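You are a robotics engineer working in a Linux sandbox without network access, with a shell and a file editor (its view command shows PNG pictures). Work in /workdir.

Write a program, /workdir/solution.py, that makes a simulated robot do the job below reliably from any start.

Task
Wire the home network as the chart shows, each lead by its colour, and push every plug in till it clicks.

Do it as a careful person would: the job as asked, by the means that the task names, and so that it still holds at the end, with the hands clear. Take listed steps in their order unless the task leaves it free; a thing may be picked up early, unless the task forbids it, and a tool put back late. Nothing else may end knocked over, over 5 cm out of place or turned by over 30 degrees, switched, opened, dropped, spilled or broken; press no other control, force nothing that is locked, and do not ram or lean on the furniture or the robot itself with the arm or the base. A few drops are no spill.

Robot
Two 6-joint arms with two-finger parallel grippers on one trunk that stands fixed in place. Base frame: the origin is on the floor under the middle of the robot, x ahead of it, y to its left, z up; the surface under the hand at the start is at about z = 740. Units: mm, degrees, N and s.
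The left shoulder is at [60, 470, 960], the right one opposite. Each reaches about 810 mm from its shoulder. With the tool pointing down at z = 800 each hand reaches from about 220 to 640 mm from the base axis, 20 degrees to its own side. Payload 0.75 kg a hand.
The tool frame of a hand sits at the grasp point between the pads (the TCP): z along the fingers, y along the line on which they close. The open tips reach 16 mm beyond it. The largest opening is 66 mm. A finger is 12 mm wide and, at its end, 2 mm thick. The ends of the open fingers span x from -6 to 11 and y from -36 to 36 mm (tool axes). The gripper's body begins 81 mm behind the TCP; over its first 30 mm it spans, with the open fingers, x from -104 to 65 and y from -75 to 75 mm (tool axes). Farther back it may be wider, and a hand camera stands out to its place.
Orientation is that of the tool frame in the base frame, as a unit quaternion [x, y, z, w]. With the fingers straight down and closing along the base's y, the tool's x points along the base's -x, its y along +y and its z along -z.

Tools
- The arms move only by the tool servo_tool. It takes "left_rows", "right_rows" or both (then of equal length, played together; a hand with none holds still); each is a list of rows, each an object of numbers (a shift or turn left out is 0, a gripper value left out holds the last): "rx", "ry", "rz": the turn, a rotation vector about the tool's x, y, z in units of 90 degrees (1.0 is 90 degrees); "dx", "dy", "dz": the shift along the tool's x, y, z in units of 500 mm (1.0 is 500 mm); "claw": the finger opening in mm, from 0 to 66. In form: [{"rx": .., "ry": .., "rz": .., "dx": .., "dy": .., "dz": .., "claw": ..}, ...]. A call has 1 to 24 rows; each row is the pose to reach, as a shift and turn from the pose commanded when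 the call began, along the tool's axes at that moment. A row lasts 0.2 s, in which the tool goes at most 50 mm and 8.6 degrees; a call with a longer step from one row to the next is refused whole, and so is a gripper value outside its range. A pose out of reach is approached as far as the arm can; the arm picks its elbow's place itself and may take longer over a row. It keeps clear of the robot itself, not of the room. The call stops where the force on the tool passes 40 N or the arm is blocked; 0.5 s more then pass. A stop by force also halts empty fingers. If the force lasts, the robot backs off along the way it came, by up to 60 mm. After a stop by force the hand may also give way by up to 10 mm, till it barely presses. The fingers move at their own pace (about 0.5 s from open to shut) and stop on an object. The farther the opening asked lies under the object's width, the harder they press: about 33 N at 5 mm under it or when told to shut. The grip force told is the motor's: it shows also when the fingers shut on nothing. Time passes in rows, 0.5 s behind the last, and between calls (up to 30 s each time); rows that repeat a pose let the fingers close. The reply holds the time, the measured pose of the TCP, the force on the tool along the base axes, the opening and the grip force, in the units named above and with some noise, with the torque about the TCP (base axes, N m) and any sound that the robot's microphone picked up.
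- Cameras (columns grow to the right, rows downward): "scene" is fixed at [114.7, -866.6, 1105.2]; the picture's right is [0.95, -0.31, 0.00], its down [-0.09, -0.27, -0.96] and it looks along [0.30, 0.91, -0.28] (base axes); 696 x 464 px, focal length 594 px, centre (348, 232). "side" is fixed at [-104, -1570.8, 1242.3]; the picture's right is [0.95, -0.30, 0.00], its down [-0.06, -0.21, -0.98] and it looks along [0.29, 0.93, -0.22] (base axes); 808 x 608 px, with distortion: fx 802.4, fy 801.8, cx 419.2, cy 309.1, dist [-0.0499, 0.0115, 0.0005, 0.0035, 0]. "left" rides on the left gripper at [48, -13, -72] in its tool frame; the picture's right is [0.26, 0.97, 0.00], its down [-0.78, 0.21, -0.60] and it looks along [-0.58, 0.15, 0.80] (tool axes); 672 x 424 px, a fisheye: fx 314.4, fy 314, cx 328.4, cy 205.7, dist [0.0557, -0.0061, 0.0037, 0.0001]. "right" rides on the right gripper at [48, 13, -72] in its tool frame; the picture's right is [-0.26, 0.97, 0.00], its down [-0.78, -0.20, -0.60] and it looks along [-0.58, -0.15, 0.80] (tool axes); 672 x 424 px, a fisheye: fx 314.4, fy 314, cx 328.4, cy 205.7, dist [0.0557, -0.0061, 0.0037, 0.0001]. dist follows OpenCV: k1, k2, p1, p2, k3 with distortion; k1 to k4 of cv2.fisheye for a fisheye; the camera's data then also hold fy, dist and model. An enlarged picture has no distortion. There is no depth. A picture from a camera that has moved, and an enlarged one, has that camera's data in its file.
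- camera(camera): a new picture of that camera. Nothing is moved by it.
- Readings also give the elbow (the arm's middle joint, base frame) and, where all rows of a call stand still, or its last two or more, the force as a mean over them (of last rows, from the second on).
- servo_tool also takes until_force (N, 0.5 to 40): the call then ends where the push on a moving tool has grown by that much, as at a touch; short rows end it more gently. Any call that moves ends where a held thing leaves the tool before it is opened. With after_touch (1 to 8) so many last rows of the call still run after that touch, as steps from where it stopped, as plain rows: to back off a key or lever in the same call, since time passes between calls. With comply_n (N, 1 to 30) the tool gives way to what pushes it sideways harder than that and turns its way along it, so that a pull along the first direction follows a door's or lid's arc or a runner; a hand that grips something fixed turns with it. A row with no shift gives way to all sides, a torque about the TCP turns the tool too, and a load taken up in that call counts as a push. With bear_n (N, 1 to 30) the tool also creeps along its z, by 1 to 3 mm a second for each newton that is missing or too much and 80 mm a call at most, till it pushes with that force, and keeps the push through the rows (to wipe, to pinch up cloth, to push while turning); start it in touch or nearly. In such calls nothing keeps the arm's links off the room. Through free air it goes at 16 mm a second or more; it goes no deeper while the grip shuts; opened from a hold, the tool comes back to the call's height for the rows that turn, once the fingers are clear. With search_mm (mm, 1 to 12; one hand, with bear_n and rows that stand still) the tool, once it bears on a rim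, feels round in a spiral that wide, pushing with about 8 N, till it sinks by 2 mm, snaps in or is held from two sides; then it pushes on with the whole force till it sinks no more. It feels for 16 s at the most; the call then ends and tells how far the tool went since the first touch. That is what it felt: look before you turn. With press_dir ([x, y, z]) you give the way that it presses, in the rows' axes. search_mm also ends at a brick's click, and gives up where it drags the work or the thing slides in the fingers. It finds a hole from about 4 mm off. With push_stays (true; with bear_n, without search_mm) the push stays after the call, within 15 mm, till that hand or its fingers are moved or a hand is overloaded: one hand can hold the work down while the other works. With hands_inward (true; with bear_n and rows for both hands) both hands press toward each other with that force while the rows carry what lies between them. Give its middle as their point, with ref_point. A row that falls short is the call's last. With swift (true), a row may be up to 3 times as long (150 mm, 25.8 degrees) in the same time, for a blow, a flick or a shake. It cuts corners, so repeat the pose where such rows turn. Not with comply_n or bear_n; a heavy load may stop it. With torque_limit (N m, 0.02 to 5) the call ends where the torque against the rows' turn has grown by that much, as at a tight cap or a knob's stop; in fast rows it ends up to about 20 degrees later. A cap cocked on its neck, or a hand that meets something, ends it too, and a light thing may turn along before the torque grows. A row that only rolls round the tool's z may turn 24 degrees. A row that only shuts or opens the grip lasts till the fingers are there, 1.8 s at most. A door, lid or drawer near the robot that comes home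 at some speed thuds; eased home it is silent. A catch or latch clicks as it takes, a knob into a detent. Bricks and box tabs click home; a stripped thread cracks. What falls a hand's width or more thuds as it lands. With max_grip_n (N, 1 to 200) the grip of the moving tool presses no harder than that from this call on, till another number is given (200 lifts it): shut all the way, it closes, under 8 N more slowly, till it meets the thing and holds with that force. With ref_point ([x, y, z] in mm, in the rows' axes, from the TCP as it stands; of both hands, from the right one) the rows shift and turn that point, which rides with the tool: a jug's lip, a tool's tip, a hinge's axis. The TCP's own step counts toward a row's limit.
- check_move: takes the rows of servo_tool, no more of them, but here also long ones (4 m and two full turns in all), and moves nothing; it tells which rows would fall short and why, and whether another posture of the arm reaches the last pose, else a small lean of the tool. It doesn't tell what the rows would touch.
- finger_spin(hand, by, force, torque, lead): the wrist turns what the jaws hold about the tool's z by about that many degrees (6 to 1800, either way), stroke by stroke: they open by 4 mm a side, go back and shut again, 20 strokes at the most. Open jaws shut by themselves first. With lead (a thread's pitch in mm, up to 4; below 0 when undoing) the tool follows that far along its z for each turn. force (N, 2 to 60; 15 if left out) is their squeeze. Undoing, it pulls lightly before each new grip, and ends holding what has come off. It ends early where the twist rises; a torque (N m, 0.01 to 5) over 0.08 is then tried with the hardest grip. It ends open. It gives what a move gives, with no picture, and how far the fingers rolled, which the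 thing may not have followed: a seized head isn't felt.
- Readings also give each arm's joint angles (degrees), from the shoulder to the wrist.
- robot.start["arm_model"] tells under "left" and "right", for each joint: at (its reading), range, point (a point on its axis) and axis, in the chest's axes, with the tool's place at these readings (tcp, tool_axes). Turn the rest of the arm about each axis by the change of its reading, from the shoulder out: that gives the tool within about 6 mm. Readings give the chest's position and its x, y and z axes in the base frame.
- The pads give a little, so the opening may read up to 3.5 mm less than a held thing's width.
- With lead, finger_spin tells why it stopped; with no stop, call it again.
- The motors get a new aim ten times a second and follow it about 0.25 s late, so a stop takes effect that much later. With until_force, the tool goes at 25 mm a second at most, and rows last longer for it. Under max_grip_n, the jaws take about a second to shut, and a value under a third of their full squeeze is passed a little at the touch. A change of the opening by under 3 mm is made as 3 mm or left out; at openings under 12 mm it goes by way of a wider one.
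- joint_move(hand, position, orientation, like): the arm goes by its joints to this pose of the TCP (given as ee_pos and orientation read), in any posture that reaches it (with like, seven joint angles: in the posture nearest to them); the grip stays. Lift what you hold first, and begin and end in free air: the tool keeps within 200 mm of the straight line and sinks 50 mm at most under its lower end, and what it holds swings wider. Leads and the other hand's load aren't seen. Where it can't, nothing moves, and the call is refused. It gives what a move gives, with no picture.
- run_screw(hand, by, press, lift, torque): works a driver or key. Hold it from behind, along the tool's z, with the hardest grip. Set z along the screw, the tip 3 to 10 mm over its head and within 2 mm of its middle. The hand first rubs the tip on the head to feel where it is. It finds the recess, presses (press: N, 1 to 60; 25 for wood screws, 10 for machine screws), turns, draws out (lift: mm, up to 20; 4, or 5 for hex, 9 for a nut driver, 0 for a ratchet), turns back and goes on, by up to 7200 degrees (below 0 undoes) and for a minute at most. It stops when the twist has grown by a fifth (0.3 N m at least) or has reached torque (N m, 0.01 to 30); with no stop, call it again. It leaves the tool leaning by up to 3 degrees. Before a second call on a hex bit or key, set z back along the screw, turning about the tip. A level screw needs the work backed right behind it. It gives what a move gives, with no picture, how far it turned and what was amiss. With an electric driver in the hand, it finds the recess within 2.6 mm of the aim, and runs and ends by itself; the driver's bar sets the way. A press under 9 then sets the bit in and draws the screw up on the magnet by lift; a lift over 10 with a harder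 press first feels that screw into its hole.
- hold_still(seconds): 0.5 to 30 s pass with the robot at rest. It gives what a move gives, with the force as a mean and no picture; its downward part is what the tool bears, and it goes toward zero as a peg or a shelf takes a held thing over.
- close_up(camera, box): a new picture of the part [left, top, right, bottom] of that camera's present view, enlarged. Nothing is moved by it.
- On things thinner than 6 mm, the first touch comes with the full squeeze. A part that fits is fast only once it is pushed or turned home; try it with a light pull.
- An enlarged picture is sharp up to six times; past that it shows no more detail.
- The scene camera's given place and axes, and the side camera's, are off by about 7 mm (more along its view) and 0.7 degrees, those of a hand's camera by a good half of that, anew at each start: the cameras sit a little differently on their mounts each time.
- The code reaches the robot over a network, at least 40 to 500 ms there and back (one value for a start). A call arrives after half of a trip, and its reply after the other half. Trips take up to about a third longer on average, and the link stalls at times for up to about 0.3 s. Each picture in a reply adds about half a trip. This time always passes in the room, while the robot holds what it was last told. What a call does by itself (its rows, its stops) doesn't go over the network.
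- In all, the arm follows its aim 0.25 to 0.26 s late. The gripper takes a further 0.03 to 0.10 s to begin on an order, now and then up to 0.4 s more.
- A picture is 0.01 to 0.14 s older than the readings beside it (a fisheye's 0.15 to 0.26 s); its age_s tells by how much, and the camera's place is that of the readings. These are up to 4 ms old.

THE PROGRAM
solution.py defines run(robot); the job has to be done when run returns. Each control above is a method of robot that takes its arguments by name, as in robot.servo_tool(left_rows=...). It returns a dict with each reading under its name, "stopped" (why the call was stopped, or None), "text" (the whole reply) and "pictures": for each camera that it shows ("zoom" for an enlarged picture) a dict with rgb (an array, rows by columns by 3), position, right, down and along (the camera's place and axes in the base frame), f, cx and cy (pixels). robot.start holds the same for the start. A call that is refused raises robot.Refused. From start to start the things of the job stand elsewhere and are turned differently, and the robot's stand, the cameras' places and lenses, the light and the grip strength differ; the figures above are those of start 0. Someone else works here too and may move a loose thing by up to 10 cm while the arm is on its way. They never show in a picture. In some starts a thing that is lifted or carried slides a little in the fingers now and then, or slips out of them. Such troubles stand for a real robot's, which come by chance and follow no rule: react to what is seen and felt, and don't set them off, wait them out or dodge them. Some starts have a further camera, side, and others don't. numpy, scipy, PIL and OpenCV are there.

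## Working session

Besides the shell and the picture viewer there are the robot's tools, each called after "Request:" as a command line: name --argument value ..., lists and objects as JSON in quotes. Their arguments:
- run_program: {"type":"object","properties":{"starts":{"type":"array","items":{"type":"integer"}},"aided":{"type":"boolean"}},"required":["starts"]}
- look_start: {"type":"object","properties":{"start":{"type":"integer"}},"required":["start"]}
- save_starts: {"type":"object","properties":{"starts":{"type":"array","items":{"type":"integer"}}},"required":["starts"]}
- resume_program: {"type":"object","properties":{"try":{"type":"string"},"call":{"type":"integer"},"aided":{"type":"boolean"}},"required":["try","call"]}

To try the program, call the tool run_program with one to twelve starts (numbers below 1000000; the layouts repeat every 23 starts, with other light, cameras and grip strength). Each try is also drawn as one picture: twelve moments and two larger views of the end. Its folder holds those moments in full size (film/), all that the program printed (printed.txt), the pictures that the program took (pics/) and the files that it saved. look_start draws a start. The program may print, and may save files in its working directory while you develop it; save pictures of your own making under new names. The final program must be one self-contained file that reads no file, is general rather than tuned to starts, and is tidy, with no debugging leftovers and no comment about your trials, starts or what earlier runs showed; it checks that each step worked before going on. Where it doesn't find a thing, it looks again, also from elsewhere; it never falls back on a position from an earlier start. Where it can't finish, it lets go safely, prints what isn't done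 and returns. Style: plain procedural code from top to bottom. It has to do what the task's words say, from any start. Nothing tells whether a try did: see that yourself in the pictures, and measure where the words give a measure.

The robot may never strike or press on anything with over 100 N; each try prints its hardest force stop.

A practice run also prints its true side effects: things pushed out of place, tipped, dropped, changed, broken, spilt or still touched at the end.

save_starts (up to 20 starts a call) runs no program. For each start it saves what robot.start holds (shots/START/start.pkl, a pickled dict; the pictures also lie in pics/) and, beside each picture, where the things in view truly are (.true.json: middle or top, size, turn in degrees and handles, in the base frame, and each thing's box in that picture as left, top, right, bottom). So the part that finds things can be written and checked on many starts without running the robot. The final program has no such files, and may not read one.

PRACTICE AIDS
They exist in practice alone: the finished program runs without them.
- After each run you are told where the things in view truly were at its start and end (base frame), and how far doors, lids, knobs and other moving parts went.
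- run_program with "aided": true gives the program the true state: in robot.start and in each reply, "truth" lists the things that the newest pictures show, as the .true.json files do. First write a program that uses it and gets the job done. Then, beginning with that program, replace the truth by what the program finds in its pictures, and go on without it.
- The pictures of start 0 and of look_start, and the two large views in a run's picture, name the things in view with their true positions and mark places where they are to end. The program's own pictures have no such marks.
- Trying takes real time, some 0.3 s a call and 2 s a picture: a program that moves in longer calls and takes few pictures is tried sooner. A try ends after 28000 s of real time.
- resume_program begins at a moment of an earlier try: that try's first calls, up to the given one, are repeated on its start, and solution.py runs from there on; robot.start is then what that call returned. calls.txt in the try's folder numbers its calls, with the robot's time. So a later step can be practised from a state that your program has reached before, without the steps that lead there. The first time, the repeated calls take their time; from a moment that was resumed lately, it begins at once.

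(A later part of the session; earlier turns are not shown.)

View /workdir/viz/a.png

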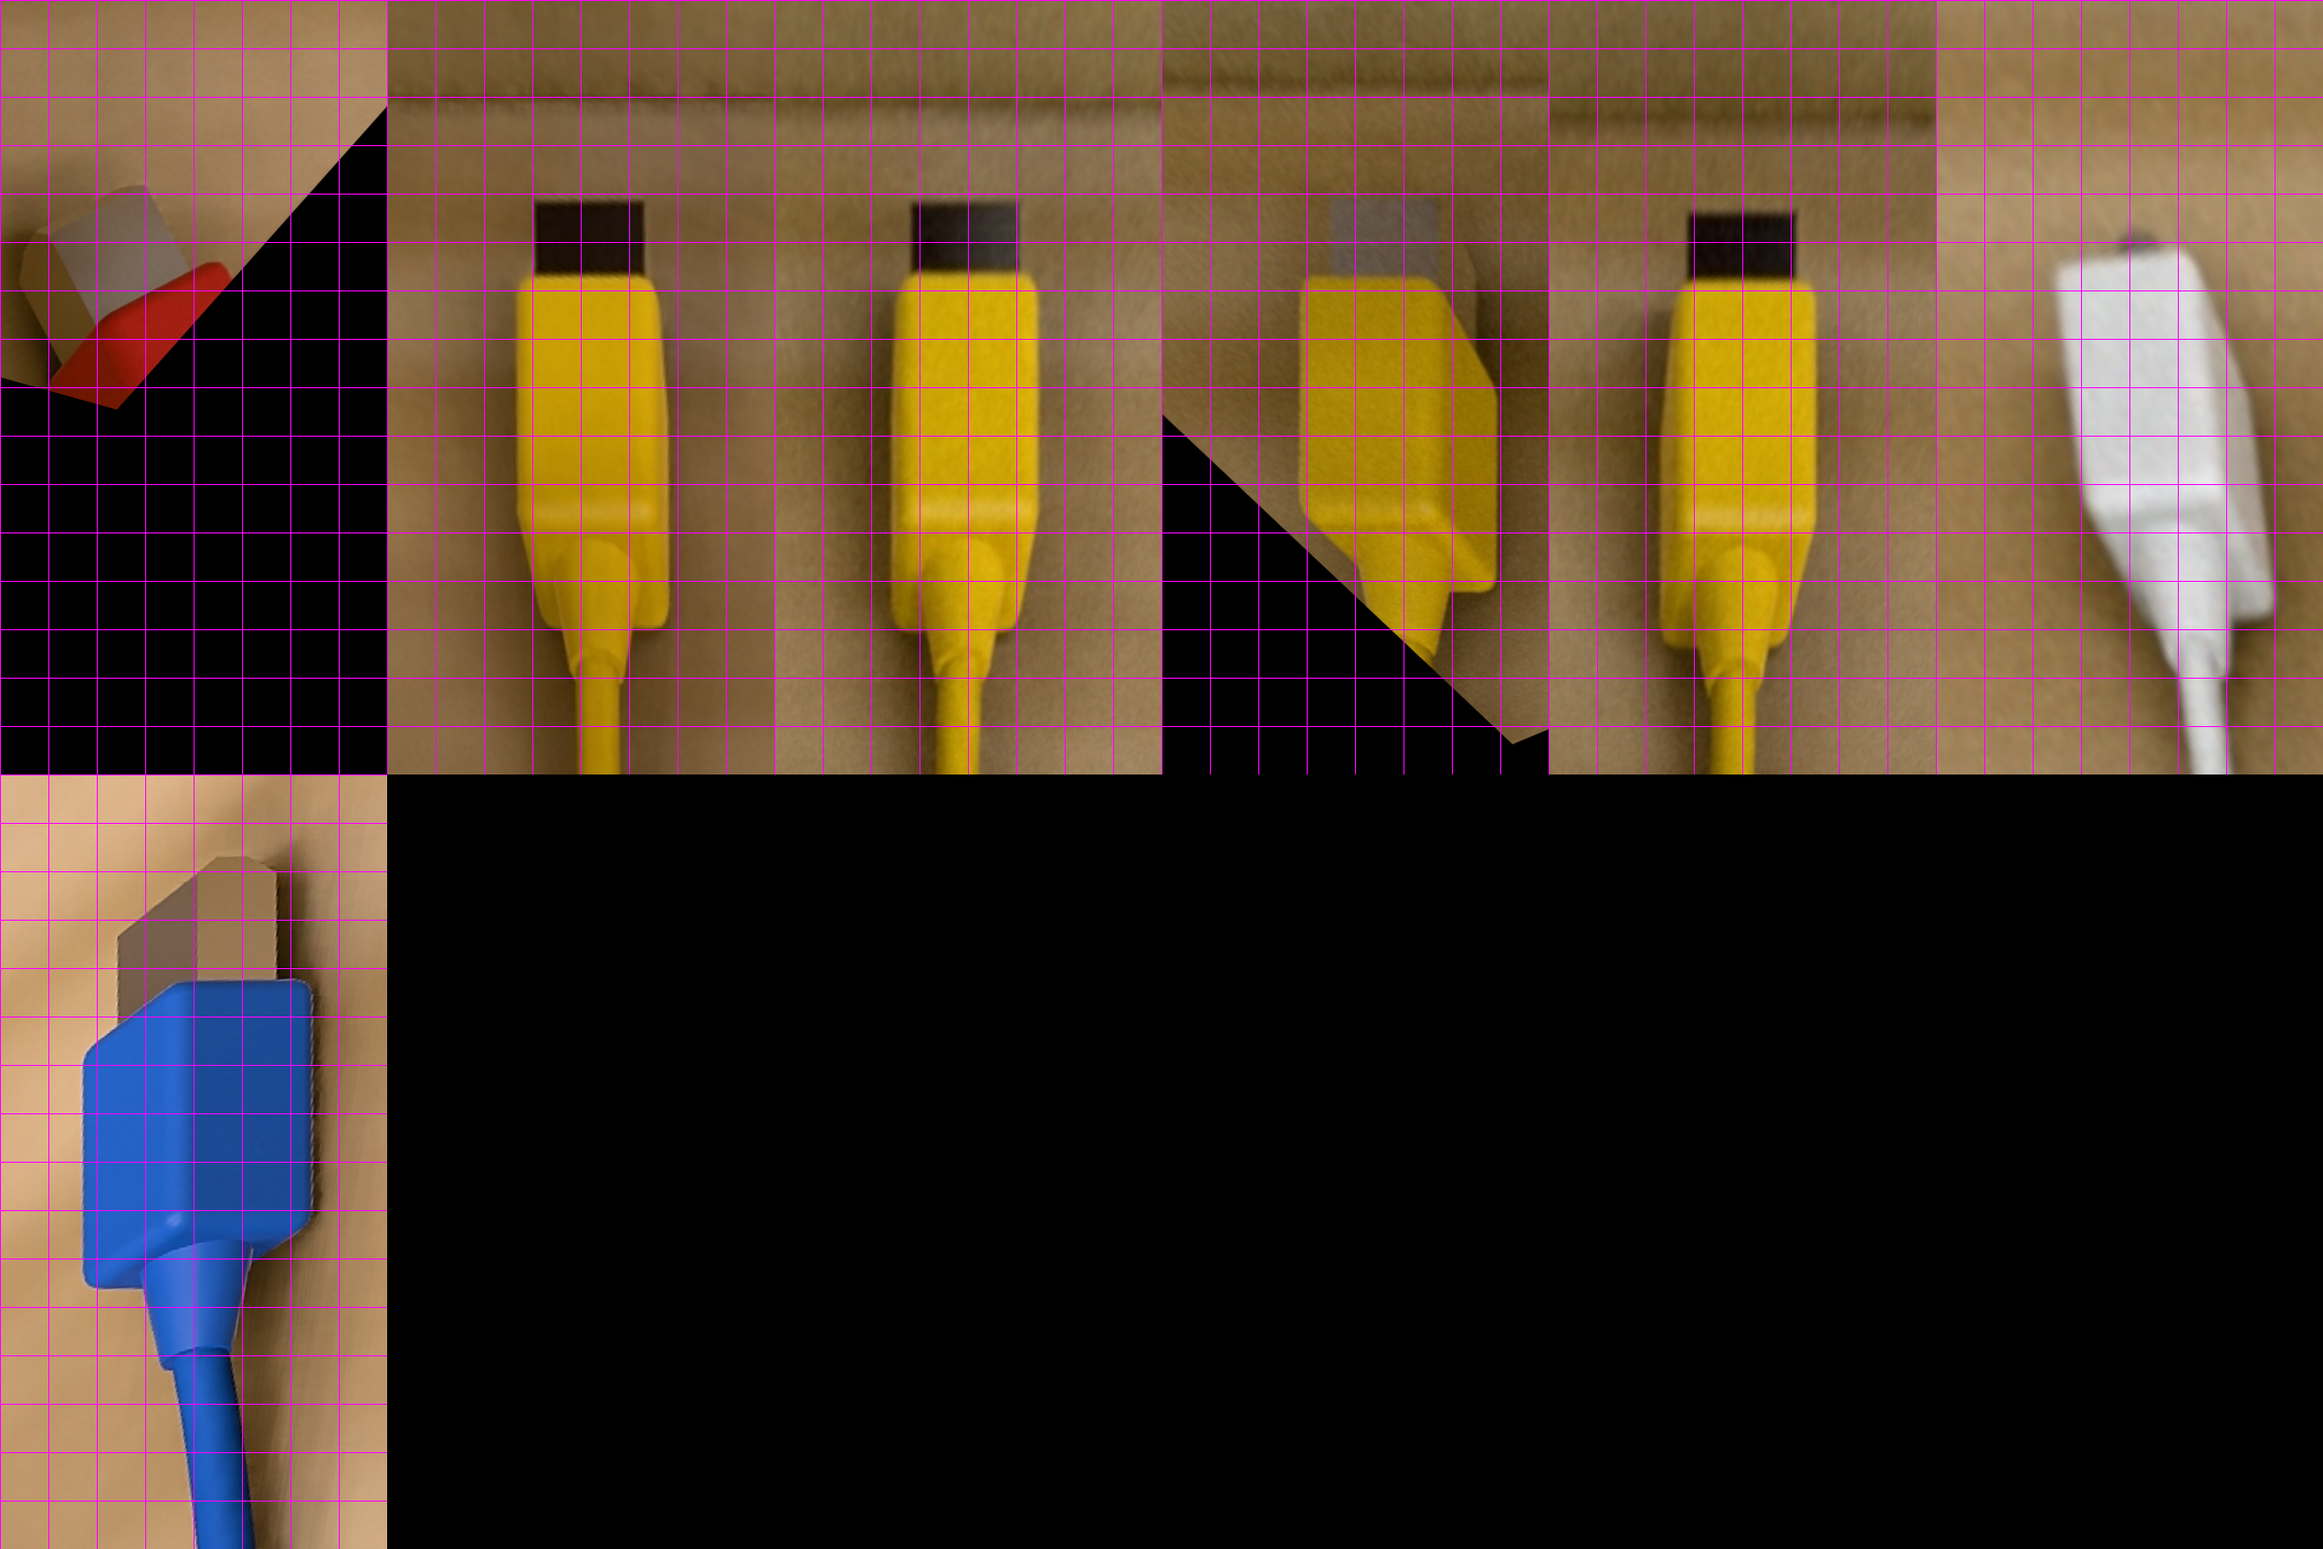

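```bash
cd /workdir && ls && ls dev runs && cat dev/base.py dev/cam.py dev/edge.py
```

```text
dev
pics
runs
shots
solution.py
start0
viz
dev:
base.py
cam.py
edge.py
errmodel.py
fingerba.py
kin.py
mont.py
plugba.py
row.py
rowba.pkl
rowba.py
rowdata.pkl
t_coarse.py

runs:
003_start0
004_start0
005_start1
005_start11
005_start16
005_start20
005_start3
005_start6
import numpy as np, pickle, time, cv2
from scipy.spatial.transform import Rotation as Rot
np.set_printoptions(precision=2,suppress=True,linewidth=200)
D=np.diag([-1.,1,-1])
def ori(pitch=0,yaw=0,roll=0): return Rot.from_euler('z',yaw,degrees=True).as_matrix()@Rot.from_euler('x',roll,degrees=True).as_matrix()@Rot.from_euler('y',-pitch,degrees=True).as_matrix()@D
class X:
    def __init__(s,robot):
        s.r=robot; st=robot.start; s.last=st
        s.cmd={h:[np.array(st[h+'_ee_pos'],float),Rot.from_quat(st[h+'_orientation']).as_matrix()] for h in ('left','right')}
        s.log=[]
    def read(s,h):
        return np.array(s.last[h+'_ee_pos'],float),Rot.from_quat(s.last[h+'_orientation']).as_matrix()
    def move(s,h,p,R,claw=None,step=30,hold=2,quiet=False,**kw):
        p=np.array(p,float)
        p0,R0=s.cmd[h]
        d=R0.T@(p-p0); rv=Rot.from_matrix(R0.T@R).as_rotvec(degrees=True)
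        n=int(max(1,np.ceil(np.linalg.norm(d)/step),np.ceil(np.linalg.norm(rv)/6)))
        n=min(n,24-hold)
        rows=[]
        for k in list(range(1,n+1))+[n]*hold:
            f=k/n
            r=dict(dx=d[0]*f/500,dy=d[1]*f/500,dz=d[2]*f/500,rx=rv[0]*f/90,ry=rv[1]*f/90,rz=rv[2]*f/90)
            if claw is not None: r['claw']=claw
            rows.append(r)
        o=s.r.servo_tool(**{h+'_rows':rows},**kw); s.last=o
        s.cmd[h]=[p,R]
        Rm=Rot.from_quat(o[h+'_orientation']).as_matrix()
        extra=[l for l in o['text'].split('\n') if not l.startswith(('left','right','chest','time'))]
        if not quiet: print('move',h,p,'err',np.round(np.array(o[h+'_ee_pos'])-p,1),np.round(Rot.from_matrix(Rm@R.T).as_rotvec(degrees=True),2),'F',o[h+'_force'],'gap',o[h+'_finger_gap'],o[h+'_gripper_force'],o['stopped'],o['time'],extra)
        return o
    def pic(s,h,box=None,tag=None):
        o=s.r.camera(camera=h) if box is None else s.r.close_up(camera=h,box=[int(b) for b in box])
        p=dict(o['pictures'][h if box is None else 'zoom']); p['cam']=h; p['tag']=tag; p['truth']=o.get('truth'); p['zoom']=box
        p['read']={k:v for k,v in s.last.items() if k.startswith(('left_','right_'))}
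        if h in s.cmd: p['cmd']=s.cmd[h]
        s.log.append(p)
        return p
    def save(s): pickle.dump(s.log,open('log.pkl','wb'))
import numpy as np, cv2, pickle, json, glob
from scipy.spatial.transform import Rotation as Rot
np.set_printoptions(precision=2,suppress=True,linewidth=200)
def campose(p):
    R=np.array([p['right'],p['down'],p['along']],float).T
    u,_,vt=np.linalg.svd(R); return u@vt, np.array(p['position'],float)
def proj_c(p,Q):
    Q=np.asarray(Q,float)
    x,y,z=Q[...,0],Q[...,1],Q[...,2]
    m=p.get('model')
    if m=='fisheye':
        r=np.hypot(x,y)+1e-9; t=np.arctan2(r,z); k=p['dist']; t2=t*t
        s=t*(1+t2*(k[0]+t2*(k[1]+t2*(k[2]+t2*k[3]))))/r
        a,b=x*s,y*s
    else:
        z=np.maximum(z,1e-3); a,b=x/z,y/z
        if m=='radial':
            k1,k2,p1,p2,k3=p['dist']; r2=a*a+b*b; g=1+r2*(k1+r2*(k2+r2*k3))
            a,b=a*g+2*p1*a*b+p2*(r2+2*a*a), b*g+p1*(r2+2*b*b)+2*p2*a*b
    return np.stack([p['f']*a+p['cx']-.5,p.get('fy',p['f'])*b+p['cy']-.5],-1)
def proj(p,P,pose=None):
    R,t=pose or campose(p)
    return proj_c(p,(np.asarray(P,float)-t)@R)
def rays_c(p,uv):
    uv=np.asarray(uv,float)
    a=(uv[...,0]+.5-p['cx'])/p['f']; b=(uv[...,1]+.5-p['cy'])/p.get('fy',p['f'])
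    if p.get('model')=='fisheye':
        r=np.hypot(a,b)+1e-9; t=r.copy(); k=p['dist']
        for _ in range(12):
            t2=t*t; t=r/(1+t2*(k[0]+t2*(k[1]+t2*(k[2]+t2*k[3]))))
        return np.stack([a/r*np.sin(t),b/r*np.sin(t),np.cos(t)],-1)
    v=np.stack([a,b,np.ones_like(a)],-1); return v/np.linalg.norm(v,axis=-1,keepdims=True)
def rectify(p,O,U,V,w,h,pose=None):
    g=np.asarray(O,float)+np.arange(w)[None,:,None]*np.asarray(U,float)+np.arange(h)[:,None,None]*np.asarray(V,float)
    uv=proj(p,g,pose).astype(np.float32)
    return cv2.remap(p['rgb'],uv[...,0],uv[...,1],cv2.INTER_LINEAR)
def start(s):
    st=pickle.load(open(f'/workdir/shots/{s}/start.pkl','rb')); st.update(st['pictures']); return st
def truth(s):
    th={}
    for f in glob.glob(f'/workdir/shots/{s}/pics/*.true.json'):
        for t in json.load(open(f))['things']: th[(t['name'],tuple(t['centre']))]=t
    return list(th.values())
from cam import *
from scipy.ndimage import gaussian_filter1d
def sample(img,uv):
    sh=uv.shape[:-1]; m=uv.reshape(-1,uv.shape[-2],2).astype(np.float32)
    o=cv2.remap(img,m[...,0],m[...,1],cv2.INTER_LINEAR,borderMode=cv2.BORDER_REPLICATE)
    return o.reshape(sh+img.shape[2:]).astype(np.float32)
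def find_edges(img,uv,n,pol,reach,sig=1.0):
    s=np.arange(-reach-3,reach+3.01,0.5)
    t=np.stack([-n[:,1],n[:,0]],1)
    prof=sum(sample(img,uv[:,None]+s[None,:,None]*n[:,None]+k*t[:,None]) for k in(-1,0,1))/3
    g=gaussian_filter1d(prof,sig*2,axis=1,order=1)*2
    if g.ndim==3:
        lum=g.mean(2); g=np.sqrt((g**2).mean(2))*np.where((pol[:,None]==0)|(lum*pol[:,None]>0),1,0)
    else: g=np.where(pol[:,None]==0,abs(g),g*pol[:,None])
    sc=g*np.exp(-0.5*(s/reach)**2)
    pk=np.zeros_like(g,bool); pk[:,1:-1]=(g[:,1:-1]>=g[:,:-2])&(g[:,1:-1]>g[:,2:]); pk&=abs(s)<=reach
    sc=np.where(pk,sc,0); k=np.clip(sc.argmax(1),1,len(s)-2); i=np.arange(len(k))
    a,b,c=g[i,k-1],g[i,k],g[i,k+1]
    off=s[k]+0.5*np.clip(0.5*(a-c)/np.minimum(a-2*b+c,-1e-6),-1,1)
    return off,np.where(sc[i,k]>0,b,0)
MOUNT={h:(np.array([[-sg*0.2563,0.9666,0],[-0.776,-sg*0.2056,-0.5962],[-0.5763,-sg*0.1532,0.8028]]).T,np.array([48.3,sg*12.9,-72.0])) for h,sg in(('left',-1),('right',1))}
for h in MOUNT:
    u,_,vt=np.linalg.svd(MOUNT[h][0]); MOUNT[h]=(u@vt,MOUNT[h][1])
def finger_mask(p,h,gap,off=np.zeros(3),grow=8):
    R,t=MOUNT[h]; t=t+off
    m=np.zeros(p['rgb'].shape[:2],np.uint8)
    parts=[[(10.5,0,17),(10.5,2.5,17),(-2,0,17),(-2,2.5,17),(-9,0,-58),(20,3,-40),(22,17,-40),(-9,22,-58)],
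           [(20,4,-40),(22,24,-40),(27,6,-50),(27,26,-50),(26,26,-72),(22,6,-72),(-9,0,-58),(-9,0,-72),(-9,26,-72)]]
    for side in(-1,1):
        for part in parts:
            P=np.array(part,float); P[:,1]=side*(P[:,1]+gap/2)
            Q=(P-t)@R
            for i in range(len(Q)):
                for j in range(i):
                    pass
            d=Q/np.linalg.norm(Q,axis=1,keepdims=True); c=d.mean(0); c/=np.linalg.norm(c)
            e1=np.cross(c,[0,1,0]); e1/=np.linalg.norm(e1); e2=np.cross(c,e1)
            hull=cv2.convexHull((np.c_[d@e1,d@e2]/(d@c)[:,None]).astype(np.float32),returnPoints=False)[:,0]
            H=Q[hull]; f=np.linspace(0,1,12)[:,None,None]
            ring=(H*(1-f)+np.roll(H,-1,0)*f).transpose(1,0,2).reshape(-1,3)
            if p.get('model')!='fisheye': ring[:,2]=np.maximum(ring[:,2],2)
            cv2.fillPoly(m,[np.clip(proj_c(p,ring),-20000,20000).astype(np.int32)],1)
    g=int(grow*p['f']/314)
    if g>0: m=cv2.dilate(m,cv2.getStructuringElement(cv2.MORPH_ELLIPSE,(2*g+1,2*g+1)))
    if p.get('model')=='fisheye':
        yy,xx=np.mgrid[:m.shape[0],:m.shape[1]]; m[np.hypot(xx-p['cx'],yy-p['cy'])>372]=1
    return m>0
```

```bash
cd /workdir && cat dev/row.py dev/rowba.py dev/kin.py dev/mont.py; cat solution.py | tail -60
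```

```text
from edge import *
FING=[((9.7,4.39,11),(16.85,20.2,-25),16,1),((6.4,-0.07,16.2),(1.4,-0.07,16.2),5,-1),((-3.5,0.61,9),(-21.55,5.66,-40),16,-1)]
def finger_model(e,p,h,gap):
    R,t=MOUNT[h]; R=R@Rot.from_rotvec(e[3:],degrees=True).as_matrix(); t=t+e[:3]
    o=[];n=[]
    for side in(-1,1):
        for a,b,k,sg in FING:
            P=np.linspace(a,b,k); P[:,1]=side*(P[:,1]+gap/2); T=P[-1]-P[0]; T/=np.linalg.norm(T)
            uv=proj_c(p,(P-t)@R); d=proj_c(p,(P+T*.5-t)@R)-uv; d/=np.linalg.norm(d,axis=1,keepdims=True)
            o.append(uv); n.append(np.c_[d[:,1],-d[:,0]]*sg*side)
    return np.vstack(o),np.vstack(n)
def gn(res,x,n=6,eps=1e-3):
    for _ in range(n):
        r=res(x); J=np.array([(res(x+eps*e)-r)/eps for e in np.eye(len(x))]).T
        dx=np.linalg.solve(J.T@J+1e-6*np.eye(len(x)),J.T@r); x=x-dx
        if abs(dx).max()<1e-2: break
    return x
def rob(d): return np.sign(d)*np.sqrt(np.log1p(d*d))
def calib(p,h,gap):
    img=np.log(cv2.cvtColor(p['rgb'],cv2.COLOR_RGB2GRAY).astype(np.float32)+40)*100; e=np.zeros(6)
    for reach in(30,15,6,3,2):
        uv,n=finger_model(e,p,h,gap); off,st=find_edges(img,uv,n,np.ones(len(uv)),reach); q=uv+n*off[:,None]; w=(st>8)*1.; sc=max(reach/6,.3)
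        for _ in range(4):
            d=((finger_model(e,p,h,gap)[0]-q)*n).sum(1)/sc; ww=w/np.sqrt(1+d*d)
            e=gn(lambda e:np.r_[((finger_model(e,p,h,gap)[0]-q)*n).sum(1)*ww/sc,e/[3,3,4,.3,.3,.3]],e,1)
    return e
def fmask(p,h,gap,e,grow=3):
    R,t=MOUNT[h]; R=R@Rot.from_rotvec(e[3:],degrees=True).as_matrix(); t=t+e[:3]
    m=np.zeros(p['rgb'].shape[:2],np.uint8)
    parts=[[(8.7,0,16.3),(8.7,2.2,16.3),(-0.9,0,16.3),(-0.9,2.2,16.3),(-29,7.6,-60),(19,4,-38),(19.5,26,-38),(-29,30,-60)],
           [(19,3,-38),(19,30,-38),(26,5,-47),(26,32,-47),(27,32,-57),(27,6,-57),(22,32,-72),(20,6,-72),(-29,7.6,-60),(-29,8,-72),(-29,32,-72)]]
    for side in(-1,1):
        for part in parts:
            P=np.array(part,float); P[:,1]=side*(P[:,1]+gap/2)
            Q=(P-t)@R
            d=Q/np.linalg.norm(Q,axis=1,keepdims=True); c=d.mean(0); c/=np.linalg.norm(c)
            e1=np.cross(c,[0,1,0]); e1/=np.linalg.norm(e1); e2=np.cross(c,e1)
            hull=cv2.convexHull((np.c_[d@e1,d@e2]/(d@c)[:,None]).astype(np.float32),returnPoints=False)[:,0]
            H=Q[hull]; f=np.linspace(0,1,12)[:,None,None]
            ring=(H*(1-f)+np.roll(H,-1,0)*f).transpose(1,0,2).reshape(-1,3)
            if p.get('model')!='fisheye': ring[:,2]=np.maximum(ring[:,2],2)
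            cv2.fillPoly(m,[np.clip(proj_c(p,ring),-20000,20000).astype(np.int32)],1)
    g=int(grow*p['f']/314)
    if g>0: m=cv2.dilate(m,cv2.getStructuringElement(cv2.MORPH_ELLIPSE,(2*g+1,2*g+1)))
    if p.get('model')=='fisheye':
        yy,xx=np.mgrid[:m.shape[0],:m.shape[1]]; m[np.hypot(xx-p['cx'],yy-p['cy'])>372]=1
    return m>0
SY=np.array([240.3,180.6,75,25,-25,-75,-180.1,-286.2,-388.3]); SZ=32.
DARK=np.array([0,0,1,1,1,1,1,0,0])
def candidates(p,pose,mask,span=560):
    R,t=pose
    y=np.arange(span,-span,-1.); z=np.arange(150,-80,-1.)
    g=np.stack(np.broadcast_arrays(0.,y[None],z[:,None]),-1)
    uv=proj_c(p,(g-t)@R).astype(np.float32)
    gray=cv2.cvtColor(p['rgb'],cv2.COLOR_RGB2GRAY).astype(np.float32)
    if p['f']>400: gray=cv2.GaussianBlur(gray,(0,0),1.2)
    im=np.log(cv2.remap(gray,uv[...,0],uv[...,1],cv2.INTER_LINEAR)+25)
    ok=cv2.remap((~mask).astype(np.uint8),uv[...,0],uv[...,1],cv2.INTER_NEAREST)
    def box(w,h,dx=0,dz=0): return np.roll(cv2.blur(im,(w,h)),(-dz,-dx),(0,1))
    hole=box(9,5)
    ring=np.array([box(3,9,-9),box(3,9,9),box(13,3,0,-7),box(13,3,0,7)])
    sc=ring.min(0)-hole-0.5*(ring.max(0)-ring.min(0))
    pin=box(3,3); r2=np.array([box(5,9,-7),box(5,9,7),box(9,3,0,-6),box(9,3,0,6)])
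    sc2=r2.min(0)-pin-1.0*(r2.max(0)-r2.min(0))
    sc=np.maximum(sc,sc2)*cv2.erode(ok,np.ones((15,19),np.uint8),borderValue=0)
    pk=(sc==cv2.dilate(sc,np.ones((15,15),np.uint8)))&(sc>0.12)
    i,j=np.nonzero(pk); o=np.argsort(-sc[i,j])[:14]; i,j=i[o],j[o]
    body=np.minimum(box(3,9,-15),box(3,9,15))[i,j]-ring.mean(0)[i,j]
    return np.c_[y[j],z[i]],uv[i,j],sc[i,j],body,im
def apply(pose,x):
    R,t=pose; return Rot.from_rotvec(x[3:],degrees=True).as_matrix()@R,t+x[:3]
def coarse(p,pose,mask,sig):
    yz,uv,sc,body,im=candidates(p,pose,mask)
    S=np.c_[0*SY,SY,0*SY+SZ]
    def pr(x): R,t=apply(pose,x); return proj_c(p,(S-t)@R)
    f=p['f']/314
    best=(0,np.zeros(6),[])
    fit=(body[:,None]<-0.15)==DARK[None]
    u0=pr(np.zeros(6)); J=np.stack([(pr(e*.1)-u0)/.1 for e in np.eye(6)],-1)*sig
    hyps=[]
    for a in range(len(uv)):
        for i in range(9):
            if not fit[a,i] or abs(yz[a,0]-SY[i])>3*sig[1]+70 or abs(yz[a,1]-SZ)>75: continue
            pairs=[(a,i)]; x=np.zeros(6); x[1]=(SY[i]-yz[a,0])*(sig[1]>30)
            while True:
                A=[k for k,_ in pairs]; I=[k for _,k in pairs]
                res=lambda x:np.r_[((pr(x)[I]-uv[A])/(1.5*f)).ravel(),x/sig]
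                x=gn(res,x,3); r=res(x); u=pr(x)
                Jx=np.stack([(pr(x+e*.01)-u)/.01 for e in np.eye(6)],-1)
                H=np.diag(1/sig**2)+np.einsum('kia,kib->ab',Jx[I],Jx[I])/(1.5*f)**2
                C=Jx@np.linalg.inv(H)@Jx.transpose(0,2,1)+np.eye(2)*(2*f)**2
                d=uv[:,None]-u[None]; m=np.einsum('aki,kij,akj->ak',d,np.linalg.inv(C),d)
                m[~fit]=99; m[A]=99; m[:,I]=99
                if m.min()>9: break
                pairs.append(np.unravel_index(m.argmin(),m.shape))
            s=sum(min(sc[k],.5)*20+4 for k,_ in pairs)-r@r
            if s>best[0]: best=(s,x,pairs)
    return best
import sys,time; sys.path.insert(0,'dev')
from row import *; from mont import *
names='y0 y1 y3 y4 y6 y7 y8 fw fh hw hh pr j0 j1 m0 m1 r0 r1 b0 b1 p0 p1 d0 d1 top topb topj bot dep depj rad face bx vx vp vw vxj'.split()
g0=dict(y0=240.3,y1=180.6,y3=25,y4=-25,y6=-180.1,y7=-286.2,y8=-388.3,fw=11,fh=9,hw=6.5,hh=4.7,pr=3.2,j0=325,j1=388,m0=146,m1=272,r0=-107,r1=107,b0=-222,b1=-138,p0=-326,p1=-246,d0=-428,d1=-348,top=61,topb=79,topj=57,bot=12,dep=85,depj=85,rad=3,face=0.3,bx=-12,vx=53,vp=6.2,vw=2.4,vxj=53)
def boxes(g): return np.array([[g['j0'],g['j1'],g['topj'],g['depj']],[g['m0'],g['m1'],g['top'],g['dep']],[g['r0'],g['r1'],g['top'],g['dep']],[g['b0'],g['b1'],g['topb'],g['dep']],[g['p0'],g['p1'],g['top'],g['dep']],[g['d0'],g['d1'],g['top'],g['dep']]])
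X,Y,Z=np.eye(3)
def edges(g,c):
    P=[];T=[];N=[];K=[];V=[]
    def add(a,b,n,out,kind,rad=0,vis=True):
        q=np.linspace(a,b,n); t=np.subtract(b,a)/np.linalg.norm(np.subtract(b,a))
        if rad:
            o=np.cross(t,q-c); o/=np.linalg.norm(o,axis=1,keepdims=True); o*=np.sign(o@out)[:,None]; q=q+rad*o
        else: o=np.tile(out,(n,1))
        P.append(q);T.append(np.tile(t,(n,1)));N.append(o);K.extend([kind]*n);V.extend([vis]*n)
    sy=[g['y0'],g['y1'],75,g['y3'],g['y4'],-75,g['y6'],g['y7'],g['y8']]
    for i,y in enumerate(sy):
        for w,h,kind in[(g['fw'],g['fh'],2 if DARK[i] else 1)]+([(g['hw'],g['hh'],0)] if i else []):
            for s in(-1,1):
                add((0,y-w+2,SZ+s*h),(0,y+w-2,SZ+s*h),5,s*Z,kind); add((0,y+s*w,SZ-h+2),(0,y+s*w,SZ+h-2),4,s*Y,kind)
    r=g['rad']; f=g['face']
    for k,(y0,y1,top,dep) in enumerate(boxes(g)):
        m=7; n=[5,10,16,7,7,7][k]; bot=g['bot']
        add((f+dep-r,y0+m,top-r),(f+dep-r,y1-m,top-r),n,X+Z,3,r,c[2]>top+8)
        add((f+r,y0+m,bot+r),(f+r,y1-m,bot+r),n,-X-Z,4,r)
        for y,s in((y0,-1),(y1,1)):
            seen=(c[1]-y)*s
            add((f+r,y-s*r,bot+m),(f+r,y-s*r,top-m),5,s*Y-X,3,r,seen<-5)
            add((f+m,y-s*r,top-r),(f+dep-m,y-s*r,top-r),6,s*Y+Z,3,r,(seen<-5)&(c[2]>top+8))
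            add((f+dep-r,y-s*r,bot+m),(f+dep-r,y-s*r,top-m),4,s*Y+X,3,r,seen>25)
        if k in(1,4,5):
            yc=(y0+y1)/2; w=(y1-y0)*.25
            add((g['vx']-g['vw']/2,yc-w,top),(g['vx']-g['vw']/2,yc+w,top),5,-X,5,0,c[2]>top+60)
    add((g['bx'],-440,g['bot']),(g['bx'],400,g['bot']),60,-X,6)
    return np.vstack(P),np.vstack(T),np.vstack(N),np.array(K),np.array(V)
def hidden(g,c,P):
    hid=np.zeros(len(P),bool); d=P-c
    for y0,y1,top,dep in boxes(g):
        lo=np.array([2,y0+2,14]); hi=np.array([dep-2,y1-2,top-2])
        a=(lo-c)/d; b=(hi-c)/d; t0=np.minimum(a,b).max(1); t1=np.maximum(a,b).min(1)
        hid|=(t0<t1)&(t0<0.97)
    return hid
POL=np.array([1,1,-1,0,0,1,0]); WT=np.array([1,.7,1,.6,.3,.3,.0])
if __name__=='__main__':
    data=pickle.load(open('dev/rowdata.pkl','rb'))
    good=[]
    for d in data:
        if d['n']>=3: good.append(d)
    data=good; print(len(data))
    g=dict(g0)
    for d in data: d['img']=np.log(d['p']['rgb'].astype(np.float32)+30)*100
    def uvs(g,d,x):
        R,t=apply(d['pose'],x); P=edges(g,t)[0]; return proj_c(d['p'],(P-t)@R)
    for it,reach in enumerate([5,5,5,4,4,3,3,2,2,2,2,2]):
        H=np.zeros((len(names),)*2); B=np.zeros(len(names)); store=[]; allr=[]
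        for d in data:
            p=d['p']; R,t=d['pose']; P,T,N,K,V=edges(g,t); uv=proj_c(p,(P-t)@R)
            tt=proj_c(p,(P+T*.2-t)@R)-uv; tt/=np.linalg.norm(tt,axis=1,keepdims=True); n=np.c_[tt[:,1],-tt[:,0]]
            on=((proj_c(p,(P+N*.2-t)@R)-uv)*n).sum(1)/.2; n*=np.sign(on)[:,None]
            hh,ww=d['mask'].shape; iu=np.round(uv).astype(int); ok=V&(iu[:,0]>4)&(iu[:,0]<ww-5)&(iu[:,1]>4)&(iu[:,1]<hh-5)&(((P-t)@R)[:,2]>10)
            ok[ok]&=~d['mask'][iu[ok,1],iu[ok,0]]; ok&=~hidden(g,t,P); ok&=(abs(on)>0.75)|(K>2)&(K!=5)
            off,st=find_edges(d['img'],uv,n,POL[K],reach*p['f']/314,0.8)
            w=ok*WT[K]*np.clip(st/8,0,1)*(st>2); q=uv+n*off[:,None]
            sc=np.where(K>2,max(.5,reach/4),max(.3,reach/6)); w=w/np.sqrt(1+(off/sc)**2)/sc*(3 if p['zoom'] else 1)**.5
            res=lambda g,x:((uvs(g,d,x)-q)*n).sum(1)*w
            r=res(g,np.zeros(6)); Jx=np.array([(res(g,e*1e-3)-r)/1e-3 for e in np.eye(6)]).T
            Jg=np.array([(res({**g,k:g[k]+1e-3},np.zeros(6))-r)/1e-3 for k in names]).T if it>0 else np.zeros((len(r),len(names)))
            A=np.linalg.inv(Jx.T@Jx+np.diag(1/np.array([5,5,5,1,1,1.])**2)); 
            H+=Jg.T@Jg-Jg.T@Jx@A@Jx.T@Jg; B+=Jg.T@r-Jg.T@Jx@A@Jx.T@r; store.append((A,Jx,Jg,r)); d['dbg']=(uv,n,off,ok&(st>2),K)
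            allr.append(np.c_[K,off/abs(on)][ok&(st>2)])
        dg=-np.linalg.solve(H+np.eye(len(names))*.5,B)
        for k,v in zip(names,dg): g[k]+=v
        for d,(A,Jx,Jg,r) in zip(data,store): d['pose']=apply(d['pose'],-A@Jx.T@(r+Jg@dg))
        allr=np.vstack(allr); print(reach,[round(float(np.median(abs(allr[allr[:,0]==k,1]))),2) for k in range(7)])
    print({k:round(float(v),2) for k,v in g.items()})
    pickle.dump((g,[{k:v for k,v in d.items() if k!='img'} for d in data]),open('dev/rowba.pkl','wb'))
    out=[]
    for d in [data[i] for i in(3,10,15,24)]:
        im=cv2.resize(d['p']['rgb'][:,:,::-1],None,fx=1.5,fy=1.5)[:700].copy(); uv,n,off,ok,K=d['dbg']
        for u,v,o in zip(uv[ok],n[ok],off[ok]): cv2.circle(im,tuple(((u+.5)*1.5*8-4).astype(int)),8,(0,255,0) if abs(o)<.6 else (0,0,255),-1,cv2.LINE_AA,3)
        out.append(im)
    montage(out,2,'viz/a.png')
from cam import *
def fk(model,q,frames=False):
    R=np.eye(3); t=np.zeros(3); A=[];P=[]
    for at,pt,ax,a in zip(model['at'],model['point'],model['axis'],q):
        ax=np.array(ax,float); pt=np.array(pt,float)
        if not ax.any(): continue
        ax/=np.linalg.norm(ax); A.append(R@ax); P.append(R@pt+t)
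        Ri=Rot.from_rotvec(ax*(a-at),degrees=True).as_matrix(); t=R@(pt-Ri@pt)+t; R=R@Ri
    Rt=R@np.array(model['tool_axes']).T; p=R@np.array(model['tcp'])+t+[0,0,960]
    return (Rt,p,np.array(A),np.array(P)+[0,0,960]) if frames else (Rt,p)
import cv2, numpy as np, sys
def montage(ims, cols, out, labels=None):
    h=max(i.shape[0] for i in ims); w=max(i.shape[1] for i in ims)
    rows=(len(ims)+cols-1)//cols
    M=np.zeros((rows*h,cols*w,3),np.uint8)
    for k,i in enumerate(ims):
        r,c=divmod(k,cols)
        M[r*h:r*h+i.shape[0],c*w:c*w+i.shape[1]]=i
        if labels: cv2.putText(M,str(labels[k]),(c*w+4,r*h+20),0,0.6,(255,0,255),2)
    cv2.imwrite(out,M)
if __name__=='__main__':
    out=sys.argv[1]; cols=int(sys.argv[2])
    fs=sys.argv[3:]
    montage([cv2.imread(f) for f in fs],cols,out,[f.split('/')[-1][:-4] for f in fs])
import numpy as np, pickle, time, cv2
from scipy.spatial.transform import Rotation as Rot
np.set_printoptions(precision=2,suppress=True,linewidth=200)
D=np.diag([-1.,1,-1])
def ori(pitch=0,yaw=0,roll=0): return Rot.from_euler('z',yaw,degrees=True).as_matrix()@Rot.from_euler('x',roll,degrees=True).as_matrix()@Rot.from_euler('y',-pitch,degrees=True).as_matrix()@D
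class X:
    def __init__(s,robot):
        s.r=robot; st=robot.start; s.last=st
        s.cmd={h:[np.array(st[h+'_ee_pos'],float),Rot.from_quat(st[h+'_orientation']).as_matrix()] for h in ('left','right')}
        s.log=[]
    def read(s,h):
        return np.array(s.last[h+'_ee_pos'],float),Rot.from_quat(s.last[h+'_orientation']).as_matrix()
    def move(s,h,p,R,claw=None,step=30,hold=2,quiet=False,**kw):
        p=np.array(p,float)
        p0,R0=s.cmd[h]
        d=R0.T@(p-p0); rv=Rot.from_matrix(R0.T@R).as_rotvec(degrees=True)
        n=int(max(1,np.ceil(np.linalg.norm(d)/step),np.ceil(np.linalg.norm(rv)/6)))
        n=min(n,24-hold)
        rows=[]
        for k in list(range(1,n+1))+[n]*hold:
            f=k/n
            r=dict(dx=d[0]*f/500,dy=d[1]*f/500,dz=d[2]*f/500,rx=rv[0]*f/90,ry=rv[1]*f/90,rz=rv[2]*f/90)
            if claw is not None: r['claw']=claw
            rows.append(r)
        o=s.r.servo_tool(**{h+'_rows':rows},**kw); s.last=o
        s.cmd[h]=[p,R]
        Rm=Rot.from_quat(o[h+'_orientation']).as_matrix()
        extra=[l for l in o['text'].split('\n') if not l.startswith(('left','right','chest','time'))]
        if not quiet: print('move',h,p,'err',np.round(np.array(o[h+'_ee_pos'])-p,1),np.round(Rot.from_matrix(Rm@R.T).as_rotvec(degrees=True),2),'F',o[h+'_force'],'gap',o[h+'_finger_gap'],o[h+'_gripper_force'],o['stopped'],o['time'],extra)
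        return o
    def pic(s,h,box=None,tag=None):
        o=s.r.camera(camera=h) if box is None else s.r.close_up(camera=h,box=[int(b) for b in box])
        p=dict(o['pictures'][h if box is None else 'zoom']); p['cam']=h; p['tag']=tag; p['truth']=o.get('truth'); p['zoom']=box
        p['read']={k:v for k,v in s.last.items() if k.startswith(('left_','right_'))}
        if h in s.cmd: p['cmd']=s.cmd[h]
        s.log.append(p)
        return p
    def save(s): pickle.dump(s.log,open('log.pkl','wb'))
def run(robot):
    x=X(robot)
    for h,sg in (('right',-1),('left',1)):
        o='left' if h=='right' else 'right'
        x.move(o,[330,-sg*330,1000],D)
        for g in (66,45,28,15):
            x.move(h,[330,sg*200,900],ori(0),claw=g,hold=4); x.pic(h,tag='finger')
        for p,pi,yaw in [([330,200,920],20,0),([340,60,900],30,0),([340,330,900],30,0),([420,300,830],35,20),([420,180,830],35,-20),([400,40,820],40,0),([470,100,810],40,0),([480,220,810],35,0),([380,200,800],30,0)]:
            x.move(h,[p[0],sg*p[1],p[2]],ori(pi,yaw*sg),claw=66,hold=3); x.pic(h,tag='row')
        x.move(h,[330,sg*250,950],D)
    x.pic('scene',tag='scene')
    x.save()
```

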